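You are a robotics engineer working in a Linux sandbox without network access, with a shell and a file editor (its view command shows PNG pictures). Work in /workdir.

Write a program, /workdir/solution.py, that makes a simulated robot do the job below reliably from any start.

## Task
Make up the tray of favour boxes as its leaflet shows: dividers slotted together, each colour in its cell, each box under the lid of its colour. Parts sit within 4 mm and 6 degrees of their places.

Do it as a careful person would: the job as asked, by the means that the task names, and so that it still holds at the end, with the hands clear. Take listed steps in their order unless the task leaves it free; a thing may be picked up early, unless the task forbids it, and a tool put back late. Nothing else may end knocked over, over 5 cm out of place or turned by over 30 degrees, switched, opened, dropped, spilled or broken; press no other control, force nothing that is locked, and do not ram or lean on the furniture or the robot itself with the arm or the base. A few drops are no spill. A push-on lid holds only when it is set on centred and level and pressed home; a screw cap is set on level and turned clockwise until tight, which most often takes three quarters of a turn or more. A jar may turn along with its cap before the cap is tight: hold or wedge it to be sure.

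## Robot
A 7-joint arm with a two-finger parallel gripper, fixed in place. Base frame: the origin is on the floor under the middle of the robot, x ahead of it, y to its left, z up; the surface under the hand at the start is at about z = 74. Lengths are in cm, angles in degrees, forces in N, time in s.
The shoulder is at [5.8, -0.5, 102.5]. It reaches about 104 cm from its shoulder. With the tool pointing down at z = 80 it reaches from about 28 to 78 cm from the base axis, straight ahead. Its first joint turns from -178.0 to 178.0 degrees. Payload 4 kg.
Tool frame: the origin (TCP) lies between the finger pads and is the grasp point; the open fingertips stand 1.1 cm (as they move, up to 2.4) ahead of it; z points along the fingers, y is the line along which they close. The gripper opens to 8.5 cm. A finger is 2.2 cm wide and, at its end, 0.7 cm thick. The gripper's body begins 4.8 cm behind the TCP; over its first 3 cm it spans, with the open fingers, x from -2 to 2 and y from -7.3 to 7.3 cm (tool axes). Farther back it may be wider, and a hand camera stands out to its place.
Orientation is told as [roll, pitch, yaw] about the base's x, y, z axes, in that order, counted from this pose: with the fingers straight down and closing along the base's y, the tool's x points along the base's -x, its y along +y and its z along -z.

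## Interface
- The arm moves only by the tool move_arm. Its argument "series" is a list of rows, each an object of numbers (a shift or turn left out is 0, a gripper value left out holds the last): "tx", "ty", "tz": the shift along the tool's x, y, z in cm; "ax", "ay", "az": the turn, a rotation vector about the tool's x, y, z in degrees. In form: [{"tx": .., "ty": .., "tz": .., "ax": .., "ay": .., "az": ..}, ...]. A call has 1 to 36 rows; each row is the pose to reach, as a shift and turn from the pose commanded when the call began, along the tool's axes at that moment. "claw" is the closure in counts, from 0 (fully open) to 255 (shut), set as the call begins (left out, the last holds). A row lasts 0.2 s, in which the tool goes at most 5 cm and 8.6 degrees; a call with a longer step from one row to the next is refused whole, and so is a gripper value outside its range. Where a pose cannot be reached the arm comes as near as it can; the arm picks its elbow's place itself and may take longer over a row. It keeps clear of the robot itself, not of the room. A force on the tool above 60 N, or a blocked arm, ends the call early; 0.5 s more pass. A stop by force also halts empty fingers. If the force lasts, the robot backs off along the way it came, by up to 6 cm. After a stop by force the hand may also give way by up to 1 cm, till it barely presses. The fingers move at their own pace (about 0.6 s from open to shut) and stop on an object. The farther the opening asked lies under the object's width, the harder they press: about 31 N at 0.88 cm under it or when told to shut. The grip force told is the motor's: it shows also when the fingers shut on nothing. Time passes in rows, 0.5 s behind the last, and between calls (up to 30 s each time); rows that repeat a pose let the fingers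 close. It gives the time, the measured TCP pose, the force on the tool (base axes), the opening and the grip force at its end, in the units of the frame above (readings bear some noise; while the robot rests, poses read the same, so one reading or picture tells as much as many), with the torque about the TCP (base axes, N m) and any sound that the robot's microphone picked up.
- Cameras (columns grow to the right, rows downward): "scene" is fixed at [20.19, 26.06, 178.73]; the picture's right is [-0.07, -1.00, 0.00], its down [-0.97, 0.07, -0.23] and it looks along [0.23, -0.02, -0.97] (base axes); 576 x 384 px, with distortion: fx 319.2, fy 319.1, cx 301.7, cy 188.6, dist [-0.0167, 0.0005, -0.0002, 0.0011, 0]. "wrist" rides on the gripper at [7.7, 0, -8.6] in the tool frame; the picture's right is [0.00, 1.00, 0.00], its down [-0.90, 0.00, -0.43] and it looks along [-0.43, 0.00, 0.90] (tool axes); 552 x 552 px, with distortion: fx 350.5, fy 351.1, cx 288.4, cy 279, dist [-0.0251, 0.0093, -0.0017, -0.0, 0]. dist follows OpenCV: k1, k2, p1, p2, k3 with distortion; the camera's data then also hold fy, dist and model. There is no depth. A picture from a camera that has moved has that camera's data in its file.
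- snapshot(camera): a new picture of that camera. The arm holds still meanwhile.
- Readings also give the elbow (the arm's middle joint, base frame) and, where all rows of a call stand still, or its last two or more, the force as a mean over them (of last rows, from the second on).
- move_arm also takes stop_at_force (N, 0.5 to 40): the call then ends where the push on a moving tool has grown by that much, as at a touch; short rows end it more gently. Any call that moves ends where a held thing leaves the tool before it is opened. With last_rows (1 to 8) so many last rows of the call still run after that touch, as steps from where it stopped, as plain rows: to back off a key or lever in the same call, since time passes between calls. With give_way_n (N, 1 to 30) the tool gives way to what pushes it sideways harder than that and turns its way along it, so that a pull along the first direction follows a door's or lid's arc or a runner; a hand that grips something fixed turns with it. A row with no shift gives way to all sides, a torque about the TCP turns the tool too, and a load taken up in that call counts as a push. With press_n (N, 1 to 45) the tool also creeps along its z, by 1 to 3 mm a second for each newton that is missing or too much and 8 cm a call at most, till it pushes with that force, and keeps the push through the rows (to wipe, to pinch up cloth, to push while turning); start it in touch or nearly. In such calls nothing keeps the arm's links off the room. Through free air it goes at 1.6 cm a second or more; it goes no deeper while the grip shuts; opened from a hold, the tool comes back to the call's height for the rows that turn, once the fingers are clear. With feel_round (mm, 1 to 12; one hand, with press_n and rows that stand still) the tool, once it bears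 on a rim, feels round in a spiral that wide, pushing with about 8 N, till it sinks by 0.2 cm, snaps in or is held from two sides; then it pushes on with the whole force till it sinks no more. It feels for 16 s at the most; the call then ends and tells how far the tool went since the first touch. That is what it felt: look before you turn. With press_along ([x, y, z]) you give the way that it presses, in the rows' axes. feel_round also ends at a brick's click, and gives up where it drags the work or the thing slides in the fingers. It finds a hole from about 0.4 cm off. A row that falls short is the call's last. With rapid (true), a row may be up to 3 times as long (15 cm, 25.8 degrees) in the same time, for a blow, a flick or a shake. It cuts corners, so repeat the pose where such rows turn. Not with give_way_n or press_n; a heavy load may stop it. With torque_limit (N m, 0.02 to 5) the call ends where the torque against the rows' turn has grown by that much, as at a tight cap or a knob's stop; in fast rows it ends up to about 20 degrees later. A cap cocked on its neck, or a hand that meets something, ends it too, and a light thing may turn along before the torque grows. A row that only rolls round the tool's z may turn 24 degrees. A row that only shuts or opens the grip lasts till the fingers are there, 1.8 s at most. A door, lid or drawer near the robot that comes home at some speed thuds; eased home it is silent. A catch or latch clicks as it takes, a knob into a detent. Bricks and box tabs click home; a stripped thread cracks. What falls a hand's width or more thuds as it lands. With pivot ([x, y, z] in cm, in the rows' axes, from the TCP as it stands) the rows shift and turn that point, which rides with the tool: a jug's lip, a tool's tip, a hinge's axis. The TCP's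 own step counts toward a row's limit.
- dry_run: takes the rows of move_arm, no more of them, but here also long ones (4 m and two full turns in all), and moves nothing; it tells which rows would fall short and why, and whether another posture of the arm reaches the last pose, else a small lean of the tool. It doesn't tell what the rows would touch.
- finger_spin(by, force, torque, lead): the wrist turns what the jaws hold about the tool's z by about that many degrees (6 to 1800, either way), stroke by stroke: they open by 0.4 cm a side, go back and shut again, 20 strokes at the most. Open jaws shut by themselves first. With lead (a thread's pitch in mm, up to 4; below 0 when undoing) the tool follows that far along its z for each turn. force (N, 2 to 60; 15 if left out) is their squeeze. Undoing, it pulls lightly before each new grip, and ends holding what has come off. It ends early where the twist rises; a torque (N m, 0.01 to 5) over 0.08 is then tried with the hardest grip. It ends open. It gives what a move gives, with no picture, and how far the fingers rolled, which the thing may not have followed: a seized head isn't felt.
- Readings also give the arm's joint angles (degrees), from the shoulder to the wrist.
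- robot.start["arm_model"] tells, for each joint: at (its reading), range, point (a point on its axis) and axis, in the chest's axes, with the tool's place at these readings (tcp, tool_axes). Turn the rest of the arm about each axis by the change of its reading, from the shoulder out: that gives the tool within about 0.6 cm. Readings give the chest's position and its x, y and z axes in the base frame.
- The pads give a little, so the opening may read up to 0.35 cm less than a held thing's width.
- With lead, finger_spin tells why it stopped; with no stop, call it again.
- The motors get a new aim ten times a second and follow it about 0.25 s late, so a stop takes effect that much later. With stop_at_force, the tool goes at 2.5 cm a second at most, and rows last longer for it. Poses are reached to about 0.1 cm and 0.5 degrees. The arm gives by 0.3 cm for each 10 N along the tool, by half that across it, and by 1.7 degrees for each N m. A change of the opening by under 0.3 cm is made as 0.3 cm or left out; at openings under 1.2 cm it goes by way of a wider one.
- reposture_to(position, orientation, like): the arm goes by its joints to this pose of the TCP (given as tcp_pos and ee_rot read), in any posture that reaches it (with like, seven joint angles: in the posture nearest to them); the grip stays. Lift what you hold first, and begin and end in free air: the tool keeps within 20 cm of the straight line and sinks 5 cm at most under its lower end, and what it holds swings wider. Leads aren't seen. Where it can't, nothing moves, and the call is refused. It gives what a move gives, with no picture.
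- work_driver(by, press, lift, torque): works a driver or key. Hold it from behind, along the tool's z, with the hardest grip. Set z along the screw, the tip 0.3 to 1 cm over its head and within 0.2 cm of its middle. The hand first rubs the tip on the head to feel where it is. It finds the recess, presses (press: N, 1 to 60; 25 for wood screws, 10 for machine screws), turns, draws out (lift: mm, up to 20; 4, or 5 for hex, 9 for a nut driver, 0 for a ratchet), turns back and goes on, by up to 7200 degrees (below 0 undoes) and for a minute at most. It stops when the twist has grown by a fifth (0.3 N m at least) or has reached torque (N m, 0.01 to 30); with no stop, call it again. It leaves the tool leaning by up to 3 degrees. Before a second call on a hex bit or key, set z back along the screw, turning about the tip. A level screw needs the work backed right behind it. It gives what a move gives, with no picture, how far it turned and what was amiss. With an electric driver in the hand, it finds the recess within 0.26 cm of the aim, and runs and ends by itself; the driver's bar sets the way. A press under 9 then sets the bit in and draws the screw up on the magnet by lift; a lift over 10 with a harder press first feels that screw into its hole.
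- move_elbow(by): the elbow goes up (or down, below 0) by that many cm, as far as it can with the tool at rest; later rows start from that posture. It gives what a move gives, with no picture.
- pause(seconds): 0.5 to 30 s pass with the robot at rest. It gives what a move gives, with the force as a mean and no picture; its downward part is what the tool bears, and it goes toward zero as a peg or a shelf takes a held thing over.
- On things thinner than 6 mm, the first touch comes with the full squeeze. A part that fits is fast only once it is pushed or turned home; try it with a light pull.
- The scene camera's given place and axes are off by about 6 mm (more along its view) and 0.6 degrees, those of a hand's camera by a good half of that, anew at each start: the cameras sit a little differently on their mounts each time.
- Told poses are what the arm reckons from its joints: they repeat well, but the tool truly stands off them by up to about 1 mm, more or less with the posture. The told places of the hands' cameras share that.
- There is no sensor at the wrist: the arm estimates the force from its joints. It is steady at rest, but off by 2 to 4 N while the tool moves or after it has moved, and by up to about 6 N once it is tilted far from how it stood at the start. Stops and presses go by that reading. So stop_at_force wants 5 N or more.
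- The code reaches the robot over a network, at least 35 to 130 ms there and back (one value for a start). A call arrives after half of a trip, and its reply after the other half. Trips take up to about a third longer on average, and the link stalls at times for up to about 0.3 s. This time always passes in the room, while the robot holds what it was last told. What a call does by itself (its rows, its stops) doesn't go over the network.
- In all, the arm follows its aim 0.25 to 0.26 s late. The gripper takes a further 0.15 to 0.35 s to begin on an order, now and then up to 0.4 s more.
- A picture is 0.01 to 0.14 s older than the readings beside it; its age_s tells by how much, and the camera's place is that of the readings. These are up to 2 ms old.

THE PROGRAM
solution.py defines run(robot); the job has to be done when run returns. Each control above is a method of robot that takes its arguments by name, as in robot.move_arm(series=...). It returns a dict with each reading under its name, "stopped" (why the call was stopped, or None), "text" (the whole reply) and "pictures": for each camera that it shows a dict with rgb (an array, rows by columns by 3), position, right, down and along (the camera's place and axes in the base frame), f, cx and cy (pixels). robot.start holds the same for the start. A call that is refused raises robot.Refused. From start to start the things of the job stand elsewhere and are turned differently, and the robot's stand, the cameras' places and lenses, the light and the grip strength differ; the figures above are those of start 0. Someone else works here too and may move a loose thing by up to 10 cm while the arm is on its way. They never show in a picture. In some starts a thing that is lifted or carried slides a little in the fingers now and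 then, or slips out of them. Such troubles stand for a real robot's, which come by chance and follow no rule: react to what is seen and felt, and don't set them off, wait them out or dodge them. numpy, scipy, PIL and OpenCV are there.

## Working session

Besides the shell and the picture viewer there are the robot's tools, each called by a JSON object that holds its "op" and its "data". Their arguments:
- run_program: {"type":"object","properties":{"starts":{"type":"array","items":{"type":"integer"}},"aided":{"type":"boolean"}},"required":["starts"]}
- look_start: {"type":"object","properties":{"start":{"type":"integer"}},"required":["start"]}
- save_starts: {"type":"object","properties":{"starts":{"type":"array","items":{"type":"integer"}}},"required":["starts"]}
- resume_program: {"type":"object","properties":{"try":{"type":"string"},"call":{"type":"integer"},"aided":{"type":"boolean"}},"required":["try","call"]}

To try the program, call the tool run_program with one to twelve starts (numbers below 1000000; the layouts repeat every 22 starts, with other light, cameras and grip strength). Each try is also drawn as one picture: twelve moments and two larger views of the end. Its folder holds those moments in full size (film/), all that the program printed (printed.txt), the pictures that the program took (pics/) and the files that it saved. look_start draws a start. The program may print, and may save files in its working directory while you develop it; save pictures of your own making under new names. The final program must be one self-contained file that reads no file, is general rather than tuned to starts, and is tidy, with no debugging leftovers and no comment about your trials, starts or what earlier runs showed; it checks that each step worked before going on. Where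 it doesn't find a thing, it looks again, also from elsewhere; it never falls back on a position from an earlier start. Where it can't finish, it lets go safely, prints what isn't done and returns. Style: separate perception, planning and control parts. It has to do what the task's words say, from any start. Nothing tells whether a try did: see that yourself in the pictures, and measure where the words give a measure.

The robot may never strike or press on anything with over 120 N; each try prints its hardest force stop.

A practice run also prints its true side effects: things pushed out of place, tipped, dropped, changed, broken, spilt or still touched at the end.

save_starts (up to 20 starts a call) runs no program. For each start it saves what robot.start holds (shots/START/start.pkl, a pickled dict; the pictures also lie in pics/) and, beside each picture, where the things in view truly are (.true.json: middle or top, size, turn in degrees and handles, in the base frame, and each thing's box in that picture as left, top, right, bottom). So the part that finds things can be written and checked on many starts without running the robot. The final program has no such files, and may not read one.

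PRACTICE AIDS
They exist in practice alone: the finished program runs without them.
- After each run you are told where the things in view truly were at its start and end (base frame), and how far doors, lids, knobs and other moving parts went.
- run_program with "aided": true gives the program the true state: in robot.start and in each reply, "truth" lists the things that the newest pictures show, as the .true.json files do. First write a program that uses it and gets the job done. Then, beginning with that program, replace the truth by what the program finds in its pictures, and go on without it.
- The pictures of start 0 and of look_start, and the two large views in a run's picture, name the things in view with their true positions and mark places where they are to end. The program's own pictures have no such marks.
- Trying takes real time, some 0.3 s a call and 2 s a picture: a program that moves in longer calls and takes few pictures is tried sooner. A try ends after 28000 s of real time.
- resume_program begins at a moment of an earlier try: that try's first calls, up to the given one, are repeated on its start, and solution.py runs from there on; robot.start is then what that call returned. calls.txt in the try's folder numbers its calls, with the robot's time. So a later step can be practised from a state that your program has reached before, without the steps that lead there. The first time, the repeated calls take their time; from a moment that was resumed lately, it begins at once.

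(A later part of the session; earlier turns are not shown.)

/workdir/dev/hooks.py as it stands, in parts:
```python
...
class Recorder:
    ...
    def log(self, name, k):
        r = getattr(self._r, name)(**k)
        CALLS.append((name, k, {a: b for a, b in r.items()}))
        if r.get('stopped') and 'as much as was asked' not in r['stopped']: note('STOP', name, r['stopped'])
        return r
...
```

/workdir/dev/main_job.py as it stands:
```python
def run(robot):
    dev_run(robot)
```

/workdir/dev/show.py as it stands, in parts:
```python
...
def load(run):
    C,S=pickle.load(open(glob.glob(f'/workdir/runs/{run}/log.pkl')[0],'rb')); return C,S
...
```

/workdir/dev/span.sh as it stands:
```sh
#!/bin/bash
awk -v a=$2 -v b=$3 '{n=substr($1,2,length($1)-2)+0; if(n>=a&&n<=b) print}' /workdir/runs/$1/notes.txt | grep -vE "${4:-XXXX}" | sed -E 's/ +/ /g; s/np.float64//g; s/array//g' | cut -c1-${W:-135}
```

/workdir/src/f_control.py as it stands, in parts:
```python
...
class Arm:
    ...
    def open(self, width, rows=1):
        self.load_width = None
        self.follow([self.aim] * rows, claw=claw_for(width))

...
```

{"op": "run_program", "data": {"starts": [203,206,201,210,205,215,200,202], "aided": true}}

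```text
start 203: the program ran to its end; ended at 754 s after 378 calls; force stops 0; side effects: none; picture: runs/035_start203/film.png
truly, at the start (base frame, cm): brown favour tray middle [50.3, 15.1, 75.2], turned -84.0 degrees; long slotted divider middle [67.0, 29.3, 76.1], turned -58.0 degrees; short slotted divider middle [60.5, 25.3, 76.1], turned -58.0 degrees; short slotted divider middle [63.8, 27.3, 76.1], turned -58.0 degrees; red favour box middle [57.4, 41.1, 76.0], turned 71.0 degrees; red favour box lid middle [63.0, -3.8, 74.8], turned 14.0 degrees; yellow favour box middle [26.7, 41.5, 76.0], turned -153.0 degrees; yellow favour box lid middle [88.2, 8.3, 74.8], turned 105.0 degrees; green favour box middle [36.3, 50.8, 76.0], turned -113.0 degrees; green favour box lid middle [77.2, 17.5, 74.8], turned -100.0 degrees; pink favour box middle [52.6, 48.4, 76.0], turned 93.0 degrees; pink favour box lid middle [66.4, 7.9, 74.8], turned -153.0 degrees; blue favour box middle [33.1, 31.6, 76.0], turned 79.0 degrees; blue favour box lid middle [80.0, 0.9, 74.8], turned 35.0 degrees; white favour box middle [44.5, 33.5, 76.0], turned 74.0 degrees; white favour box lid middle [74.5, -7.6, 74.8], turned 123.0 degrees
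truly, at the end (base frame, cm): brown favour tray middle [49.9, 15.1, 75.2], turned -83.0 degrees; long slotted divider middle [49.9, 15.1, 75.4], turned 97.0 degrees; short slotted divider middle [49.6, 17.8, 75.4], turned 7.0 degrees; short slotted divider middle [50.2, 12.4, 75.4], turned 7.0 degrees; red favour box middle [51.9, 20.7, 76.3], turned 7.0 degrees; red favour box lid middle [63.0, -3.8, 74.8], turned 14.0 degrees; yellow favour box middle [52.6, 15.4, 76.3], turned -84.0 degrees; yellow favour box lid middle [88.2, 8.3, 74.8], turned 105.0 degrees; green favour box middle [53.3, 10.0, 76.3], turned -83.0 degrees; green favour box lid middle [77.2, 17.5, 74.8], turned -100.0 degrees; pink favour box middle [46.6, 20.1, 76.3], turned 97.0 degrees; pink favour box lid middle [66.4, 7.9, 74.8], turned -153.0 degrees; blue favour box middle [47.3, 14.7, 76.3], turned 6.0 degrees; blue favour box lid middle [80.0, 0.9, 74.8], turned 35.0 degrees; white favour box middle [47.9, 9.3, 76.3], turned 97.0 degrees; white favour box lid middle [74.5, -7.6, 74.8], turned 123.0 degrees
mode 0
FAILED Unfinished('dev stop') {'long divider': 1, 'first short divider': 2, 'second short divider': 1, 'white box': 1}

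start 206: the program ran to its end; ended at 690 s after 358 calls; force stops 0; side effects: none; picture: runs/035_start206/film.png
truly, at the start (base frame, cm): brown favour tray middle [49.0, 22.3, 75.2], turned -53.0 degrees; long slotted divider middle [63.9, 38.5, 76.1], turned -62.0 degrees; short slotted divider middle [57.2, 34.9, 76.1], turned -62.0 degrees; short slotted divider middle [60.6, 36.7, 76.1], turned -62.0 degrees; red favour box middle [37.9, 39.8, 76.0], turned -30.0 degrees; red favour box lid middle [77.4, 1.4, 74.8], turned 5.0 degrees; yellow favour box middle [29.4, 59.4, 76.0], turned 91.0 degrees; yellow favour box lid middle [43.9, 10.6, 74.8], turned 20.0 degrees; green favour box middle [34.3, 31.7, 76.0], turned -172.0 degrees; green favour box lid middle [67.7, -4.4, 74.8], turned 36.0 degrees; pink favour box middle [42.4, 54.6, 76.0], turned 51.0 degrees; pink favour box lid middle [89.2, 22.0, 74.8], turned -179.0 degrees; blue favour box middle [24.2, 40.8, 76.0], turned 30.0 degrees; blue favour box lid middle [58.7, 10.0, 74.8], turned -173.0 degrees; white favour box middle [33.2, 51.7, 76.0], turned 43.0 degrees; white favour box lid middle [68.5, 23.4, 74.8], turned 40.0 degrees
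truly, at the end (base frame, cm): brown favour tray middle [48.9, 22.6, 75.2], turned -52.0 degrees; long slotted divider middle [48.9, 22.6, 75.4], turned 128.0 degrees; short slotted divider middle [47.1, 24.8, 75.4], turned -142.0 degrees; short slotted divider middle [50.5, 20.5, 75.4], turned -142.0 degrees; red favour box middle [47.7, 28.6, 76.3], turned -52.0 degrees; yellow favour box middle [51.1, 24.3, 76.3], turned -52.0 degrees; yellow favour box lid middle [43.9, 10.6, 74.8], turned 20.0 degrees; green favour box middle [54.5, 20.0, 76.3], turned 129.0 degrees; pink favour box middle [43.4, 25.2, 76.3], turned 38.0 degrees; pink favour box lid middle [89.2, 22.0, 74.8], turned -179.0 degrees; blue favour box middle [46.7, 20.9, 76.3], turned -141.0 degrees; blue favour box lid middle [58.7, 10.0, 74.8], turned -173.0 degrees; white favour box middle [50.2, 16.7, 76.3], turned 39.0 degrees; white favour box lid middle [68.5, 23.4, 74.8], turned 40.0 degrees; divider rack middle [60.5, 36.6, 74.7], turned -61.0 degrees
mode 0
FAILED Unfinished('dev stop') {'long divider': 1, 'first short divider': 1, 'second short divider': 1, 'blue box': 2}

start 201: the program ran to its end; ended at 485 s after 256 calls; force stops 0; side effects: none; picture: runs/035_start201/film.png
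truly, at the start (base frame, cm): brown favour tray middle [38.5, 31.6, 75.2], turned 40.0 degrees; long slotted divider middle [52.3, 47.8, 76.1], turned -51.0 degrees; short slotted divider middle [46.4, 43.0, 76.1], turned -51.0 degrees; short slotted divider middle [49.4, 45.4, 76.1], turned -51.0 degrees; red favour box middle [18.5, 44.8, 76.0], turned 138.0 degrees; red favour box lid middle [44.6, 14.3, 74.8], turned 72.0 degrees; yellow favour box middle [22.4, 34.2, 76.0], turned -110.0 degrees; yellow favour box lid middle [63.2, 3.9, 74.8], turned 121.0 degrees; green favour box middle [35.0, 55.6, 76.0], turned 77.0 degrees; green favour box lid middle [54.6, 12.3, 74.8], turned -42.0 degrees; pink favour box middle [30.0, 64.4, 76.0], turned 158.0 degrees; pink favour box lid middle [73.0, 30.9, 74.8], turned -158.0 degrees; blue favour box middle [9.9, 52.7, 76.0], turned 177.0 degrees; blue favour box lid middle [49.6, 24.8, 74.8], turned -32.0 degrees; white favour box middle [31.4, 46.2, 76.0], turned -76.0 degrees; white favour box lid middle [59.5, 19.3, 74.8], turned 69.0 degrees
truly, at the end (base frame, cm): brown favour tray middle [38.6, 31.2, 75.2], turned 39.0 degrees; long slotted divider middle [38.5, 31.2, 75.4], turned -141.0 degrees; short slotted divider middle [36.5, 29.5, 75.4], turned -51.0 degrees; short slotted divider middle [40.7, 32.9, 75.4], turned -51.0 degrees; red favour box middle [32.8, 29.9, 76.3], turned 129.0 degrees; red favour box lid middle [44.6, 14.3, 74.8], turned 72.0 degrees; yellow favour box middle [36.9, 33.3, 76.3], turned -141.0 degrees; yellow favour box lid middle [63.2, 3.9, 74.8], turned 121.0 degrees; green favour box middle [41.1, 36.7, 76.3], turned 39.0 degrees; green favour box lid middle [54.6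, 12.3, 74.8], turned -42.0 degrees; pink favour box middle [36.0, 25.8, 76.3], turned -141.0 degrees; pink favour box lid middle [73.0, 30.9, 74.8], turned -158.0 degrees; blue favour box middle [40.3, 29.1, 76.3], turned 129.0 degrees; blue favour box lid middle [49.6, 24.8, 74.8], turned -32.0 degrees; white favour box middle [44.4, 32.6, 76.3], turned -51.0 degrees; white favour box lid middle [59.5, 19.3, 74.8], turned 69.0 degrees
mode 1
FAILED Unfinished('dev stop') {'first short divider': 1, 'second short divider': 1}

start 210: the program ran to its end; ended at 572 s after 303 calls; force stops 0; side effects: none; picture: runs/035_start210/film.png
truly, at the start (base frame, cm): brown favour tray middle [41.3, 35.1, 75.2], turned -42.0 degrees; long slotted divider middle [52.6, 49.4, 76.1], turned -54.0 degrees; short slotted divider middle [46.5, 44.9, 76.1], turned -54.0 degrees; short slotted divider middle [49.5, 47.2, 76.1], turned -54.0 degrees; red favour box middle [31.4, 47.4, 76.0], turned 167.0 degrees; red favour box lid middle [36.7, 21.3, 74.8], turned 108.0 degrees; yellow favour box middle [22.5, 43.3, 76.0], turned 2.0 degrees; yellow favour box lid middle [76.7, 29.7, 74.8], turned 50.0 degrees; green favour box middle [38.8, 54.1, 76.0], turned 73.0 degrees; green favour box lid middle [56.4, 22.6, 74.8], turned -83.0 degrees; pink favour box middle [10.5, 47.9, 76.0], turned 130.0 degrees; pink favour box lid middle [69.8, 16.4, 74.8], turned 82.0 degrees; blue favour box middle [26.9, 56.7, 76.0], turned -74.0 degrees; blue favour box lid middle [62.2, 31.2, 74.8], turned -118.0 degrees; white favour box middle [23.3, 64.6, 76.0], turned 108.0 degrees; white favour box lid middle [27.5, 30.6, 74.8], turned 32.0 degrees
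truly, at the end (base frame, cm): brown favour tray middle [40.8, 35.2, 75.2], turned -42.0 degrees; long slotted divider middle [40.9, 35.3, 75.4], turned 138.0 degrees; short slotted divider middle [38.8, 37.1, 75.4], turned -132.0 degrees; short slotted divider middle [42.9, 33.4, 75.4], turned -132.0 degrees; red favour box middle [38.7, 40.9, 76.3], turned 138.0 degrees; red favour box lid middle [36.7, 21.3, 74.8], turned 108.0 degrees; yellow favour box middle [42.7, 37.2, 76.3], turned -133.0 degrees; yellow favour box lid middle [76.7, 29.7, 74.8], turned 50.0 degrees; green favour box middle [46.8, 33.6, 76.3], turned -42.0 degrees; green favour box lid middle [56.4, 22.6, 74.8], turned -83.0 degrees; pink favour box middle [35.1, 36.8, 76.3], turned 138.0 degrees; pink favour box lid middle [69.8, 16.4, 74.8], turned 82.0 degrees; blue favour box middle [39.2, 33.2, 76.3], turned -132.0 degrees; blue favour box lid middle [62.2, 31.2, 74.8], turned -118.0 degrees; white favour box middle [43.1, 29.6, 76.3], turned 49.0 degrees; white favour box lid middle [27.5, 30.6, 74.8], turned 32.0 degrees
mode 1
FAILED Unfinished('dev stop') {'first short divider': 1, 'second short divider': 1}

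start 205: the program ran to its end; ended at 355 s after 210 calls; force stops 0; side effects: none; picture: runs/035_start205/film.png
truly, at the start (base frame, cm): brown favour tray middle [37.9, 46.5, 75.2], turned 121.0 degrees; long slotted divider middle [61.9, 41.0, 76.1], turned -47.0 degrees; short slotted divider middle [56.3, 35.8, 76.1], turned -47.0 degrees; short slotted divider middle [59.1, 38.4, 76.1], turned -47.0 degrees; red favour box middle [48.3, 31.5, 76.0], turned 112.0 degrees; red favour box lid middle [55.0, 8.5, 74.8], turned 67.0 degrees; yellow favour box middle [38.4, 27.8, 76.0], turned 54.0 degrees; yellow favour box lid middle [76.2, 23.7, 74.8], turned -59.0 degrees; green favour box middle [30.5, 60.0, 76.0], turned 18.0 degrees; green favour box lid middle [49.6, 20.7, 74.8], turned 163.0 degrees; pink favour box middle [46.5, 55.3, 76.0], turned -119.0 degrees; pink favour box lid middle [72.1, 32.9, 74.8], turned 34.0 degrees; blue favour box middle [25.5, 40.3, 76.0], turned 130.0 degrees; blue favour box lid middle [73.4, 11.9, 74.8], turned 107.0 degrees; white favour box middle [21.1, 53.3, 76.0], turned -7.0 degrees; white favour box lid middle [61.5, 22.8, 74.8], turned -100.0 degrees
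truly, at the end (base frame, cm): brown favour tray middle [36.6, 47.1, 75.2], turned 121.0 degrees; long slotted divider middle [36.6, 47.2, 75.4], turned 121.0 degrees; short slotted divider middle [35.2, 49.5, 75.4], turned 29.0 degrees; short slotted divider middle [38.0, 44.8, 75.4], turned 30.0 degrees; red favour box middle [36.3, 53.2, 76.3], turned 119.0 degrees; red favour box lid middle [55.0, 8.5, 74.8], turned 67.0 degrees; yellow favour box middle [39.0, 48.5, 76.3], turned 120.0 degrees; yellow favour box lid middle [76.2, 23.7, 74.8], turned -59.0 degrees; green favour box middle [41.8, 43.8, 76.3], turned 31.0 degrees; green favour box lid middle [49.6, 20.7, 74.8], turned 163.0 degrees; pink favour box middle [31.5, 50.5, 76.3], turned -151.0 degrees; pink favour box lid middle [72.1, 32.9, 74.8], turned 34.0 degrees; blue favour box middle [34.4, 45.8, 76.3], turned -149.0 degrees; blue favour box lid middle [73.4, 11.9, 74.8], turned 107.0 degrees; white favour box middle [37.2, 41.1, 76.3], turned -59.0 degrees; white favour box lid middle [61.5, 22.8, 74.8], turned -100.0 degrees
mode 2
FAILED Unfinished('dev stop') {}

start 215: the program ran to its end; ended at 399 s after 221 calls; force stops 0; side effects: none; picture: runs/035_start215/film.png
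truly, at the start (base frame, cm): brown favour tray middle [42.6, 26.5, 75.2], turned -48.0 degrees; long slotted divider middle [55.1, 41.0, 76.1], turned -73.0 degrees; short slotted divider middle [47.8, 38.8, 76.1], turned -73.0 degrees; short slotted divider middle [51.5, 39.9, 76.1], turned -73.0 degrees; red favour box middle [31.5, 20.5, 76.0], turned -70.0 degrees; red favour box lid middle [39.5, 11.0, 74.8], turned 102.0 degrees; yellow favour box middle [12.6, 41.3, 76.0], turned -142.0 degrees; yellow favour box lid middle [61.9, 27.8, 74.8], turned -137.0 degrees; green favour box middle [22.6, 29.3, 76.0], turned -131.0 degrees; green favour box lid middle [59.1, -5.2, 74.8], turned 71.0 degrees; pink favour box middle [30.7, 37.0, 76.0], turned -87.0 degrees; pink favour box lid middle [51.5, 5.3, 74.8], turned 119.0 degrees; blue favour box middle [35.7, 44.3, 76.0], turned -88.0 degrees; blue favour box lid middle [57.4, 14.7, 74.8], turned -118.0 degrees; white favour box middle [34.0, 59.5, 76.0], turned -43.0 degrees; white favour box lid middle [70.2, 9.8, 74.8], turned -30.0 degrees
truly, at the end (base frame, cm): brown favour tray middle [42.4, 26.6, 75.2], turned -48.0 degrees; long slotted divider middle [42.4, 26.7, 75.4], turned 132.0 degrees; short slotted divider middle [40.6, 28.7, 75.4], turned -139.0 degrees; short slotted divider middle [44.2, 24.6, 75.4], turned -139.0 degrees; red favour box middle [40.8, 32.5, 76.3], turned -49.0 degrees; red favour box lid middle [39.5, 11.0, 74.8], turned 102.0 degrees; yellow favour box middle [44.4, 28.4, 76.3], turned -138.0 degrees; yellow favour box lid middle [61.9, 27.8, 74.8], turned -137.0 degrees; green favour box middle [48.1, 24.4, 76.3], turned 132.0 degrees; green favour box lid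 middle [59.1, -5.2, 74.8], turned 71.0 degrees; pink favour box middle [36.9, 29.0, 76.3], turned -138.0 degrees; pink favour box lid middle [51.5, 5.3, 74.8], turned 119.0 degrees; blue favour box middle [40.5, 24.9, 76.3], turned -138.0 degrees; blue favour box lid middle [57.4, 14.7, 74.8], turned -118.0 degrees; white favour box middle [44.1, 20.8, 76.3], turned -49.0 degrees; white favour box lid middle [70.2, 9.8, 74.8], turned -30.0 degrees
mode 2
FAILED Unfinished('dev stop') {'yellow box': 1}

start 200: the program ran to its end; ended at 567 s after 292 calls; force stops 0; side effects: none; picture: runs/035_start200/film.png
truly, at the start (base frame, cm): brown favour tray middle [47.9, 19.9, 75.2], turned 38.0 degrees; long slotted divider middle [66.4, 32.5, 76.1], turned -39.0 degrees; short slotted divider middle [61.6, 26.5, 76.1], turned -39.0 degrees; short slotted divider middle [64.0, 29.5, 76.1], turned -39.0 degrees; red favour box middle [35.1, 40.5, 76.0], turned -39.0 degrees; red favour box lid middle [56.2, 9.6, 74.8], turned 81.0 degrees; yellow favour box middle [25.4, 41.4, 76.0], turned -17.0 degrees; yellow favour box lid middle [84.5, 9.9, 74.8], turned -47.0 degrees; green favour box middle [72.5, 16.8, 76.0], turned -129.0 degrees; green favour box lid middle [73.6, -17.1, 74.8], turned -147.0 degrees; pink favour box middle [51.0, 51.2, 76.0], turned 130.0 degrees; pink favour box lid middle [64.2, 0.0, 74.8], turned 119.0 degrees; blue favour box middle [29.0, 24.9, 76.0], turned -27.0 degrees; blue favour box lid middle [68.8, 9.1, 74.8], turned -123.0 degrees; white favour box middle [44.6, 38.5, 76.0], turned 57.0 degrees; white favour box lid middle [73.8, -4.9, 74.8], turned -166.0 degrees
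truly, at the end (base frame, cm): brown favour tray middle [48.2, 20.4, 75.2], turned 38.0 degrees; long slotted divider middle [48.2, 20.3, 75.4], turned 38.0 degrees; short slotted divider middle [50.3, 22.0, 75.4], turned -52.0 degrees; short slotted divider middle [46.0, 18.6, 75.4], turned -52.0 degrees; red favour box middle [54.2, 21.5, 76.3], turned -52.0 degrees; red favour box lid middle [56.2, 9.6, 74.8], turned 81.0 degrees; yellow favour box middle [49.9, 18.2, 76.3], turned -52.0 degrees; yellow favour box lid middle [84.5, 9.9, 74.8], turned -47.0 degrees; green favour box middle [45.6, 14.8, 76.3], turned -52.0 degrees; green favour box lid middle [73.6, -17.1, 74.8], turned -147.0 degrees; pink favour box middle [50.8, 25.7, 76.3], turned 38.0 degrees; pink favour box lid middle [64.2, 0.0, 74.8], turned 119.0 degrees; blue favour box middle [46.5, 22.3, 76.3], turned -52.0 degrees; blue favour box lid middle [68.8, 9.1, 74.8], turned -123.0 degrees; white favour box middle [42.2, 19.0, 76.3], turned -52.0 degrees; white favour box lid middle [73.8, -4.9, 74.8], turned -166.0 degrees
mode 3
FAILED Unfinished('dev stop') {'yellow box': 1, 'green box': 1}

start 202: the program ran to its end; ended at 1059 s after 530 calls; force stops 0; side effects: none; picture: runs/035_start202/film.png
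truly, at the start (base frame, cm): brown favour tray middle [49.9, 25.4, 75.2], turned -135.0 degrees; long slotted divider middle [68.4, 43.3, 76.1], turned -47.0 degrees; short slotted divider middle [62.8, 38.1, 76.1], turned -47.0 degrees; short slotted divider middle [65.6, 40.7, 76.1], turned -47.0 degrees; red favour box middle [28.0, 39.6, 76.0], turned 47.0 degrees; red favour box lid middle [74.5, 10.8, 74.8], turned -119.0 degrees; yellow favour box middle [32.4, 31.6, 76.0], turned -55.0 degrees; yellow favour box lid middle [89.8, 16.9, 74.8], turned -126.0 degrees; green favour box middle [36.4, 57.7, 76.0], turned 33.0 degrees; green favour box lid middle [69.3, -4.8, 74.8], turned 26.0 degrees; pink favour box middle [53.0, 48.9, 76.0], turned -146.0 degrees; pink favour box lid middle [63.9, 20.3, 74.8], turned 136.0 degrees; blue favour box middle [49.4, 39.6, 76.0], turned 157.0 degrees; blue favour box lid middle [59.2, 10.7, 74.8], turned 75.0 degrees; white favour box middle [43.0, 51.9, 76.0], turned 44.0 degrees; white favour box lid middle [87.9, 2.6, 74.8], turned -64.0 degrees
truly, at the end (base frame, cm): brown favour tray middle [49.6, 24.8, 75.2], turned -134.0 degrees; long slotted divider middle [31.0, 33.4, 78.2], turned 35.0 degrees; short slotted divider middle [50.8, 28.8, 75.8], turned -42.0 degrees; short slotted divider middle [42.1, 42.9, 75.1], turned 30.0 degrees; red favour box middle [28.0, 39.6, 76.0], turned 47.0 degrees; red favour box lid middle [74.5, 10.8, 74.8], turned -119.0 degrees; yellow favour box middle [32.4, 31.6, 76.0], turned -55.0 degrees; yellow favour box lid middle [89.8, 16.9, 74.8], turned -126.0 degrees; green favour box middle [36.4, 57.7, 76.0], turned 33.0 degrees; green favour box lid middle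 [69.3, -4.8, 74.8], turned 26.0 degrees; pink favour box middle [53.0, 48.9, 76.0], turned -146.0 degrees; pink favour box lid middle [63.9, 20.3, 74.8], turned 136.0 degrees; blue favour box middle [49.5, 39.6, 76.0], turned 157.0 degrees; blue favour box lid middle [59.2, 10.7, 74.8], turned 75.0 degrees; white favour box middle [43.0, 51.9, 76.0], turned 44.0 degrees; white favour box lid middle [87.9, 2.6, 74.8], turned -64.0 degrees
mode 3
FAILED Unfinished('the long divider does not go into its place') {'second short divider': 1, 'long divider': 12}
```

```bash
cd /workdir && W=150 dev/span.sh 035_start202 66 260 'settle|feel True|gripped|\] (red|yellow|green|pink|blue|white|rack)|tray sup|fallen [0-9]|slots' | head -90
```

```text
[67] feel False [0.02 0.03 0.48] [-0.1, -0.9, 2.7]
[68] feel False [0.03 0.03 0.48] [-0.5, 0.5, 2.4]
[68] placed first short divider [1. 0. 0.] 0.0 [0.03 0.04 0.48] [-0.5, 0.5, 2.4]
[74] loaded tray 0.68 [ 0.06 0.1 -0. ] 0.14 3 
[74] first short divider sup 0.91 view 0.83 brown mis 0.5 at [51.63 27.5 74.25] yaw 134.3 d [-0.03 0.1 0. ] r [ 0. 0. -1.02]
[74] ===== second short divider (0, ([133.21, 0. , -2. ]), 1.7)
[76] second short divider sup 0.98 view 1.00 brown mis 0.6 at [65.47 40.78 75. ] yaw 133.2 d [ 0.05 -0.06 0. ] r [ 0. -0. 0.04]
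[82] in hand sup 0.94 view 0.54 brown mis 0.6 at [47.9 23.66 80.14] yaw 135.6 d [ 0.04 -0.02 -0. ] r [0.03 0.02 0.17]
[82] long divider sup 0.50 view 0.95 brown mis 0.5 at [49.79 25.29 74.25] yaw -134.7 d [ 0.06 -0.22 -0. ] r [-0. -0. -0.01]
[84] loaded tray 0.83 [-0.06 -0.05 -0. ] -0.04 3 [0.47, 0.5, 0.78, 0.78, 0.83]
[86] in hand sup 0.94 view 0.54 brown mis 0.6 at [47.83 23.59 80.11] yaw 135.0 d [ 0.05 -0.02 -0. ] r [0.03 0.03 0.12]
[86] long divider sup 0.51 view 0.97 brown mis 0.5 at [50.01 25.49 74.25] yaw -134.8 d [ 0.29 0.02 -0. ] r [-0. -0. 0.05]
[86] SETBACK second short divider the long divider is not where it should be
[89] in hand sup 1.00 view 0.54 brown mis 0.6 at [42.01 42.96 84.53] yaw -150.0 d [ 0.03 0.04 -0. ] r [-0.03 0.02 0.16]
[92] feel False [-0. 0.04 0.69] [-1.7, -0.8, 3.5]
[93] feel False [0.02 0.06 0.68] [-2.4, -0.2, 3.7]
[106] loaded tray 0.76 [-0.03 0.01 -0.02] 0.05 3 [0.26, 0.31, 0.31, 0.34, 0.35, 0.39, 0.39, 0.42, 0.59, 0.61, 0.62, 0.64, 0.64, 0.71, 0.71, 0.71, 0.71
[106] seated long divider 0.36 [ 0.32 -0.46 -0.01] -0.08
[106] seated first short divider 0.65 [-0.09 -0.07 0.01] 0.64
[106] fallen long divider 0.77 [48.79 26.37 74.47] 90.27
[106] second short divider sup 0.94 view 0.74 brown mis 0.4 at [41.89 42.94 74. ] yaw -150.1 d [-0.11 0.04 -0. ] r [ 0. 0. -0.13]
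[106] second short divider sup 1.00 view 0.78 brown mis 0.5 at [41.96 43.03 74. ] yaw -150.2 d [-0.04 0.13 -0. ] r [ 0. 0. -0.19]
[106] second short divider sup 0.00 view 0.00 brown mis inf at [42.02 42.97 74. ] yaw -150.2 d [0.03 0.07 0. ] r [ 0. -0. -0.2]
[106] second short divider sup 1.00 view 0.00 brown mis inf at [42. 43.04 74. ] yaw -150.0 d [-0. 0.15 0. ] r [ 0. -0. 0.03]
[106] ===== long divider None
[108] long divider sup 0.94 view 0.45 brown mis 0.5 at [49.5 25.4 74.2] yaw -134.7 d [-0.07 -0.2 0. ] r [-0. 0. -0.]
[111] feel False [0.01 0.04 1.5 ] [-0.3, -0.1, 3.0]
[112] feel False [0.02 0.05 1.5 ] [0.3, 0.2, 2.9]
[113] SETBACK long divider the long divider had to be worked free
[123] loaded tray 0.89 [-0.26 -0.29 -0.02] 0.03 3 [0.34, 0.39, 0.39, 0.46, 0.46, 0.47, 0.48, 0.49, 0.52, 0.7, 0.73, 0.84, 0.84, 0.84, 0.84, 0.84, 0.84
[123] seated long divider 0.35 [-0. -0.37 -0. ] 0.01
[123] seated first short divider 0.64 [ 0.23 -0.05 0.01] -1.63
[123] fallen long divider 0.71 [48.53 26.04 74.52] 92.48
[123] second short divider sup 0.94 view 0.83 brown mis 0.4 at [41.88 42.97 74. ] yaw -150.1 d [-0.06 -0.04 -0. ] r [0. 0. 0.04]
[123] second short divider sup 1.00 view 0.96 brown mis 0.4 at [41.95 43.02 74. ] yaw -150.2 d [ 0.02 0.02 -0. ] r [ 0. 0. -0.05]
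[123] second short divider sup 1.00 view 0.02 brown mis inf at [41.83 43.1 74. ] yaw -148.6 d [-0.1 0.1 -0. ] r [0. 0. 1.52]
[123] second short divider sup 0.98 view 0.30 brown mis 0.6 at [41.92 42.98 74. ] yaw -149.9 d [-0.02 -0.02 -0. ] r [0. 0. 0.24]
[123] ===== long divider (2, ([-134.75, -0.19, 2.48]), 3.0)
[126] long divider sup 0.95 view 0.76 brown mis 0.5 at [49.29 25.24 74.57] yaw -134.7 d [-0.02 -0.03 -0. ] r [-0. 0. 0.03]
[133] in hand sup 0.88 view 0.59 brown mis 0.4 at [26.94 40.41 80.17] yaw -132.0 d [ 0.01 0.06 -0. ] r [-0.07 0.06 0.13]
[135] feel False [0.05 0.01 0.59] [0.5, 1.1, 1.5]
[136] feel False [0.04 0.04 0.46] [-0.3, 0.2, 3.7]
[138] ===== long divider (1, ([-132.06, -0. , 60. ]), (3.2))
[140] long divider sup 0.97 view 0.52 brown mis 0.6 at [26.95 40.39 78.2 ] yaw -132.0 d [-0.01 0.05 -0. ] r [0. 0. 0.1]
[148] in hand sup 0.45 view 0.18 brown mis inf at [33. 46.69 80.05] yaw -75.0 d [-0.02 -0.01 0. ] r [ 0. -0.01 -0.05]
[150] feel False [ 0.03 -0. 1.29] [-0.1, 0.3, 2.9]
[151] feel False [0. 0.05 1.28] [-1.2, 0.6, 2.3]
[154] ===== long divider (0, ([105., -0., 0.]), 1.7)
[158] long divider sup 0.99 view 1.00 brown mis 0.5 at [33.03 46.77 74. ] yaw -74.7 d [ 0.03 0. -0. ] r [-0. -0. 0.27]
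[166] in hand sup 0.88 view 0.43 brown mis 0.6 at [49.4 25.16 80.03] yaw 45.7 d [-0. 0.01 0. ] r [0. 0.01 0.29]
[171] in hand sup 0.99 view 0.43 brown mis 0.5 at [49.79 24.93 77.27] yaw 45.5 d [0.01 0.04 0. ] r [-0. 0.01 0.17]
[172] feel False [0.12 0.08 1.38] [-0.5, -0.3, 3.5]
[173] feel False [0.26 0.18 1.41] [1.1, -0.4, 2.7]
[173] SETBACK long divider the long divider caught at the mouth of its place
[176] in hand sup 1.00 view 0.43 brown mis 0.6 at [65.33 29.07 84.36] yaw -44.9 d [ 0.03 -0. 0.01] r [-0.02 -0.03 0.19]
[178] feel False [0.06 0.07 0.65] [-0.3, -1.2, 1.4]
[179] feel False [0.03 0.06 0.65] [-0.8, 0.1, 0.2]
[191] loaded tray 0.82 [-0.01 0.06 -0.01] -0.01 2 [0.25, 0.28, 0.35, 0.4, 0.4, 0.42, 0.42, 0.42, 0.66, 0.67, 0.69, 0.77, 0.77, 0.77, 0.77, 0.77, 0.82,
[191] seated first short divider 0.47 [ 0.35 -0.53 0. ] -2.3
[191] long divider sup 0.96 view 1.00 brown mis 0.4 at [65.15 28.94 74. ] yaw -45.1 d [-0.17 0.01 -0. ] r [ 0. -0. -0.14]
[191] long divider sup 0.99 view 0.34 brown mis 0.5 at [65.27 29. 74. ] yaw -45.0 d [-0.05 0.07 -0. ] r [-0. -0. -0.04]
[191] long divider sup 0.97 view 0.58 brown mis 0.7 at [65.27 29.04 74. ] yaw -44.9 d [-0.05 0.11 -0. ] r [ 0. -0. 0.05]
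[191] long divider sup 0.98 view 1.00 brown mis 0.4 at [65.35 29.05 74. ] yaw -45.0 d [ 0.03 0.11 -0. ] r [ 0. -0. -0.01]
[191] ===== long divider (0, ([-44.84, -0. , 0. ]), 1.7)
[193] long divider sup 0.99 view 1.00 brown mis 0.4 at [65.28 29.01 74. ] yaw -44.9 d [ 0. -0.02 -0. ] r [-0. 0. -0.06]
[200] in hand sup 0.97 view 0.41 brown mis 0.5 at [49.59 24.85 80.13] yaw -133.9 d [ 0. -0.01 0. ] r [0. 0.01 0.4 ]
[204] SETBACK long divider the arm cannot hold the pose
[207] in hand sup 1.00 view 0.41 brown mis 0.6 at [65.3 28.97 80. ] yaw 149.8 d [ 0.04 0. -0. ] r [ 0.01 -0. 0.19]
[209] feel False [0.03 0.04 0.84] [-1.5, 0.6, 1.0]
[210] feel False [-0.04 0.04 0.86] [-0.5, 0.6, 2.6]
[213] ===== long divider (0, ([150., -0., -6.]), 1.7)
[216] long divider sup 0.98 view 1.00 brown mis 0.4 at [65.19 28.99 74. ] yaw 149.8 d [-0.13 0.06 -0. ] r [ 0. -0. -0.22]
[224] in hand sup 0.94 view 0.43 brown mis 0.5 at [49.5 24.8 80.07] yaw -134.2 d [-0.03 -0.02 -0. ] r [-0.01 0.02 0.34]
[228] in hand sup 0.93 view 0.43 brown mis 0.6 at [49.39 24.64 77.52] yaw -134.4 d [-0. 0.03 0. ] r [0.02 0.01 0.18]
[229] feel False [ 0. -0.04 1.63] [-0.4, -0.3, 3.5]
[230] feel False [-0.11 -0.17 1.63] [1.0, 1.8, 2.3]
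[230] SETBACK long divider the long divider caught at the mouth of its place
[233] in hand sup 0.93 view 0.43 brown mis 0.4 at [67.69 4.17 84.51] yaw 179.9 d [0.01 0.02 0.01] r [-0. -0.04 0.13]
[237] feel False [-0.04 -0.08 0.66] [-0.7, 0.2, 1.0]
[238] feel False [ 0.02 -0.04 0.64] [-1.6, -0.1, 1.2]
[250] loaded tray 0.85 [-0.02 0.05 -0.02] -0.02 2 [0.24, 0.29, 0.3, 0.31, 0.33, 0.4, 0.42, 0.42, 0.68, 0.8, 0.8, 0.8, 0.8, 0.81, 0.81, 0.81, 0.85, 0.8
[250] seated first short divider 0.47 [ 0.07 -0.06 0. ] -1.02
[250] ===== long divider (0, ([180., -0., -4.]), 1.7)
[253] long divider sup 0.95 view 1.00 brown mis 0.5 at [67.78 4.21 74. ] yaw 179.9 d [-0.07 -0.12 0. ] r [ 0. 0. -0.07]
```

```bash
cd /workdir && for s in 203 206 201 210 205 215 200; do echo == $s; grep -E 'TWIST|KNOCK|LIFT|SETBACK|seated' runs/035_start$s/notes.txt | sed -E 's/ +/ /g; s/ divider//; s/seated //' | awk '{printf "%s; ", substr($0,1,75)}' | cut -c1-1900; echo; done
```

```text
== 203
[44] TWIST long -4; [51] SETBACK long the long divider does not sit in its place; [61] long 0.9 [-0. 0.01 0. ] -3.96; [81] long 0.89 [-0.04 -0.02 0.02] 0.08; [97] TWIST first short -17; [104] SETBACK first short the first short divider is not where it should be; [114] long 0.91 [-0.33 -0.06 -0.01] -6.99; [114] first short 0.91 [-0.01 -0. -0.01] -16.69; [134] long 0.89 [-0.08 0.02 0. ] -0.2; [136] SETBACK first short the first short divider is not where it should be; [147] long 0.89 [-0.09 0.01 0.03] -0.15; [147] first short 0.9 [ 0. -0.02 0.01] -9.81; [169] long 0.9 [-0.19 -0.02 0.01] -3.73; [169] first short 0.91 [0.07 0.04 0.01] -0.69; [188] long 0.88 [-0.05 -0.02 0.01] -0.23; [188] first short 0.92 [0.1 0.01 0. ] -0.83; [204] TWIST second short -6; [211] SETBACK second short the second short divider does not sit in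 its pla; [221] long 0.9 [-0.01 -0.01 0.01] -0.19; [221] first short 0.92 [-0.07 -0.03 0. ] -0.76; [221] second short 0.9 [-0. -0.04 -0. ] -5.28; [242] long 0.91 [ 0. -0.01 -0.01] -0.08; [242] first short 0.92 [-0.08 -0.04 0. ] -0.69; [242] second short 0.91 [-0.06 0.03 -0. ] -0.05; [328] SETBACK white box the jaws are empty; 

== 206
[42] TWIST long 4; [49] SETBACK long the long divider does not sit in its place; [58] long 0.89 [-0.03 0.03 -0. ] 3.99; [78] long 0.91 [-0. 0.02 -0. ] -0.05; [94] TWIST first short 17; [103] SETBACK first short the first short divider is not where it should be; [113] long 0.91 [-0.01 0.02 -0.01] 0.31; [113] first short 0.91 [-0.01 0.03 -0.02] 6.61; [133] long 0.91 [ 0.02 0.01 -0.02] 0.37; [133] first short 0.91 [-0.03 -0.07 -0.01] 0.08; [146] TWIST second short 6; [153] SETBACK second short the second short divider does not sit in its pla; [163] long 0.9 [-0.04 0.03 0. ] 0.26; [163] first short 0.9 [0.04 0.09 0.01] 0.16; [163] second short 0.91 [-0.02 0. 0.01] 5.48; [183] long 0.71 [-0.05 0.05 0. ] 0.2; [183] first short 0.92 [0.05 0.06 0.01] 0.1; [183] second short 0.88 [ 0.02 -0.01 0. ] 0.17; [289] SETBACK blue box the tray is not where it should be; [320] SETBACK blue box the tray is not where it should be; 

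== 201
[60] TWIST first short -7; [67] SETBACK first short the first short divider is not where it should be; [77] long 0.85 [ 0.02 0.03 -0.03] 0.15; [77] first short 0.9 [-0.01 0.03 0. ] -6.67; [96] long 0.91 [ 0.01 0.02 -0.02] 0.13; [96] first short 0.91 [-0. 0.02 -0. ] -0.05; [110] TWIST second short -10; [117] SETBACK second short the second short divider is not where it should ; [127] long 0.9 [ 0. -0.02 -0.04] -0.01; [127] first short 0.91 [ 0.01 -0. 0.01] 0.08; [127] second short 0.88 [-0. -0.02 0.01] -9.77; [147] long 0.9 [-0.01 0. -0.02] -0.27; [147] first short 0.9 [ 0.06 -0.06 0.01] 0.11; [147] second short 0.91 [ 0.02 -0.05 0.01] 0.16; 

== 210
[67] TWIST first short -7; [74] SETBACK first short the first short divider is not where it should be; [84] long 0.89 [ 0.03 -0.05 -0.01] -0.08; [84] first short 0.87 [-0.02 -0.02 -0.01] -6.87; [106] long 0.9 [-0.04 0.03 -0.01] -0.2; [106] first short 0.92 [0.04 0.03 0. ] 0.35; [122] TWIST second short 10; [129] SETBACK second short the second short divider is not where it should ; [139] long 0.91 [-0.04 -0.02 -0.01] 0.46; [139] first short 0.92 [ 0.07 0.09 -0.01] -0.1; [139] second short 0.9 [ 0. -0. -0.01] 10.35; [161] long 0.9 [ 0.01 -0.02 -0. ] 0.34; [161] first short 0.91 [-0.05 -0.06 -0. ] -0.1; [161] second short 0.91 [-0.01 0. -0.01] 7.64; [181] long 0.91 [ 0.04 -0.05 -0.01] 0.23; [181] first short 0.9 [0.04 0.1 0.01] 0.01; [181] second short 0.92 [-0.09 -0.01 0.01] -0.14; 

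== 205
[97] KNOCK first short -7; 

== 215
[92] KNOCK first short 7; [121] SETBACK yellow box the jaws are empty; [130] long 0.76 [ 0.1 -0.04 0. ] -0.13; [130] first short 0.73 [0.04 0.07 0. ] 0.82; [130] second short 0.67 [-0.05 -0.06 0. ] 0.58; 

== 200
[92] KNOCK second short 7; [121] SETBACK yellow box the jaws are empty; [131] long 0.8 [ 0.01 -0.09 0. ] -0.21; [131] first short 0.59 [-0.01 0.11 0. ] 0.09; [131] second short 0.83 [ 0.1 -0.04 0. ] 7.19; [151] long 0.9 [-0.01 -0.01 0.01] -0.39; [151] first short 0.92 [ 0.03 -0.03 0. ] -0.11; [151] second short 0.92 [ 0.03 -0.07 0. ] -0.16; [182] SETBACK green box the green box has slid in the fingers; [200] long 0.81 [-0.07 -0.01 0. ] -0.51; [200] first short 0.83 [0.08 0.03 0. ] 0.15; [200] second short 0.63 [ 0.12 -0.06 -0. ] -0.18; [210] long 0.76 [-0.09 -0.02 0. ] -0.52; [210] first short 0.73 [-0.18 0.34 -0. ] 0.01; [210] second short 0.35 [-0.07 0.1 0. ] -1.09; 
```

```bash
cd /workdir && W=170 dev/span.sh 035_start202 36 76 'gripped|\] (red|yellow|green|pink|blue|white|rack)'; python3 - <<'EOF'
import pickle
C,S=pickle.load(open('/workdir/runs/035_start202/log.pkl','rb'))
print([i+1 for i,c in enumerate(C[:200]) if c[0]=='snapshot'])
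for i in range(58,75):
    n,k,r=C[i]; print(i+1,n,len(k.get('series',[])),k.get('claw'),r.get('tcp_pos'),r.get('wrist_force'),r.get('grip_width'),(r.get('stopped') or '')[:30], [(t['name'][:5],t['centre'],t['yaw'],t['tilt']) for t in (r.get('truth') or []) if 'divider' in t['name'] and 'rack' not in t['name'] and t['centre'][0]<56] if n=='snapshot' else '')
EOF
```

```text
[38] in hand sup 0.95 view 0.43 brown mis 0.5 at [49.77 25.49 80.12] yaw -134.7 d [-0.01 0.01 -0. ] r [-0.01 0.01 0.24]
[38] tray sup 0.99 view 0.60 brown mis 0.3 at [49.77 25.46 74.01] yaw -134.9 d [-0.02 -0.02 0.01] r [ 0. -0. 0.01]
[40] settle [-0.02 -0.04 0. ] 0.3
[41] in hand sup 0.91 view 0.41 brown mis 0.4 at [49.54 25.26 77.33] yaw -135.0 d [-0.07 0. 0. ] r [ 0.01 -0. 0. ]
[42] feel True [ 0.03 -0.04 0.11] [-0.9, -1.2, 0.3]
[43] feel False [0.04 0. 0.07] [1.2, 0.0, 3.5]
[43] placed long divider [-1. 0. 0.] 0.0 [-0.02 -0. 0.07] [1.2, 0.0, 3.5]
[49] loaded tray 0.97 [-0.04 -0.05 0. ] 0.05 2 
[49] long divider sup 0.99 view 0.64 brown mis 0.5 at [49.72 25.41 74.25] yaw -134.9 d [-0.01 0. 0. ] r [-0. -0. -0.03]
[49] ===== first short divider (0, ([133.26, 0. , 0. ]), 1.7)
[51] first short divider sup 1.00 view 1.00 brown mis 0.6 at [62.7 38.2 75. ] yaw 133.2 d [ 0.05 -0.05 -0. ] r [ 0. -0. -0.07]
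[52] settle [ 0.04 -0.07 -0. ] 0.22
[53] settle [ 0.05 -0.07 -0. ] 0.22
[54] settle [-0. 0.07 -0. ] 0.22
[55] feel False [-0.04 0.03 1.01] [-0.8, -0.8, 0.6]
[56] feel second [-0.04 0.06 -0.05] [-0.5, 0.2, 0.7]
[60] in hand sup 0.91 view 0.54 brown mis 0.6 at [51.6 27.35 79.89] yaw 135.1 d [ 0.04 -0.01 -0. ] r [0.04 0.03 0.1 ]
[60] tray sup 0.98 view 0.80 brown mis 0.3 at [49.7 25.38 74. ] yaw -134.9 d [-0.03 -0.03 -0. ] r [-0. -0. -0.01]
[60] long divider sup 0.99 view 1.00 brown mis 0.4 at [49.68 25.37 74.25] yaw -134.9 d [-0.01 -0.02 0. ] r [-0. 0. -0.04]
[62] settle [-0.09 -0.01 0. ] 0.21
[63] settle [ 0.08 0.03 -0. ] 0.21
[64] settle [-0.04 -0. 0. ] 0.21
[65] in hand sup 1.00 view 0.54 brown mis 0.6 at [51.44 27.5 77.11] yaw 135.2 d [ 0.04 -0.01 -0. ] r [0.04 0.02 0.13]
[66] feel True [ 0.01 0.06 -0.18] [-0.9, 0.1, 1.2]
[67] feel False [0.02 0.03 0.48] [-0.1, -0.9, 2.7]
[68] feel False [0.03 0.03 0.48] [-0.5, 0.5, 2.4]
[68] placed first short divider [1. 0. 0.] 0.0 [0.03 0.04 0.48] [-0.5, 0.5, 2.4]
[74] loaded tray 0.68 [ 0.06 0.1 -0. ] 0.14 3 
[74] first short divider sup 0.91 view 0.83 brown mis 0.5 at [51.63 27.5 74.25] yaw 134.3 d [-0.03 0.1 0. ] r [ 0. 0. -1.02]
[74] ===== second short divider (0, ([133.21, 0. , -2. ]), 1.7)
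[76] second short divider sup 0.98 view 1.00 brown mis 0.6 at [65.47 40.78 75. ] yaw 133.2 d [ 0.05 -0.06 0. ] r [ 0. -0. 0.04]
[3, 5, 7, 9, 11, 13, 15, 17, 21, 23, 25, 27, 30, 38, 41, 49, 51, 60, 65, 74, 76, 82, 84, 86, 89, 100, 102, 104, 106, 108, 117, 119, 121, 123, 126, 133, 140, 148, 158, 166, 171, 176, 185, 187, 189, 191, 193, 200]
59 move_arm 6 None [50.39, 28.67, 83.18] [-0.7, 0.9, 0.4] 0.41  
60 snapshot 0 None None None None  [('long ', [49.8, 25.3, 75.4], 45.0, 0), ('short', [51.7, 27.3, 80.9], -45.0, 0)]
61 move_arm 1 None [50.37, 28.63, 83.63] [-1.1, -0.2, 0.8] 0.41  
62 move_arm 2 None [50.4, 28.58, 80.46] [-1.1, -0.2, 0.2] 0.41  
63 move_arm 1 None [50.23, 28.54, 80.46] [-1.3, -1.8, 0.9] 0.41  
64 move_arm 1 None [50.35, 28.57, 80.48] [-0.5, -2.7, 0.8] 0.41  
65 snapshot 0 None None None None  [('long ', [49.8, 25.3, 75.4], 45.0, 0), ('short', [51.6, 27.4, 78.2], -45.0, 4)]
66 move_arm 16 None [50.33, 28.63, 78.96] [-0.9, 0.1, 1.2] 0.41  
67 move_arm 12 None [50.34, 28.6, 77.97] [-0.1, -0.9, 2.7] 0.41 stopped in row 11: the force o 
68 move_arm 4 None [50.35, 28.6, 77.97] [-0.5, 0.5, 2.4] 0.41 stopped in row 4: the force on 
69 move_arm 5 231 [50.36, 28.61, 77.97] [-0.3, 0.5, 1.9] 0.81  
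70 move_arm 1 195 [50.36, 28.61, 77.97] [-0.3, 0.6, 1.9] 2.0  
71 move_arm 3 None [50.32, 28.63, 80.18] [-0.6, 0.5, 0.1] 2.0  
72 move_arm 2 None [50.32, 28.56, 82.38] [-1.1, -1.0, 0.2] 2.0  
73 move_arm 2 None [47.44, 25.78, 82.39] [-0.7, 0.2, 1.7] 2.0  
74 snapshot 0 None None None None  [('long ', [48.9, 26.3, 74.5], 45.0, 90), ('short', [51.7, 27.3, 75.8], -45.0, 3)]
75 move_arm 8 204 [64.04, 42.05, 82.89] [-1.0, -2.4, 0.7] 1.67  
```

```bash
cd /workdir && ls && wc -l src/*.py && cat dev/final.sh && cat dev/build.sh
```

```text
__pycache__
dev
old
pics
runs
shots
solution.py
src
start0
tmp
   357 src/a_model.py
   197 src/b_vision.py
   221 src/c_detect.py
   200 src/c_fallen.py
   294 src/d_world.py
   510 src/e_plan.py
   145 src/f_control.py
   432 src/g_job.py
  2356 total
#!/bin/bash
cd /workdir; cat src/[a-z]_*.py | grep -vE '^\s*(for sighting in sightings: )?note\(' > solution.py; python -m py_compile solution.py && wc -l solution.py
#!/bin/bash
cd /workdir; cat src/[a-z]_*.py dev/hooks.py ${1:-dev/main_job.py} > solution.py; python -m py_compile solution.py && wc -l solution.py
```

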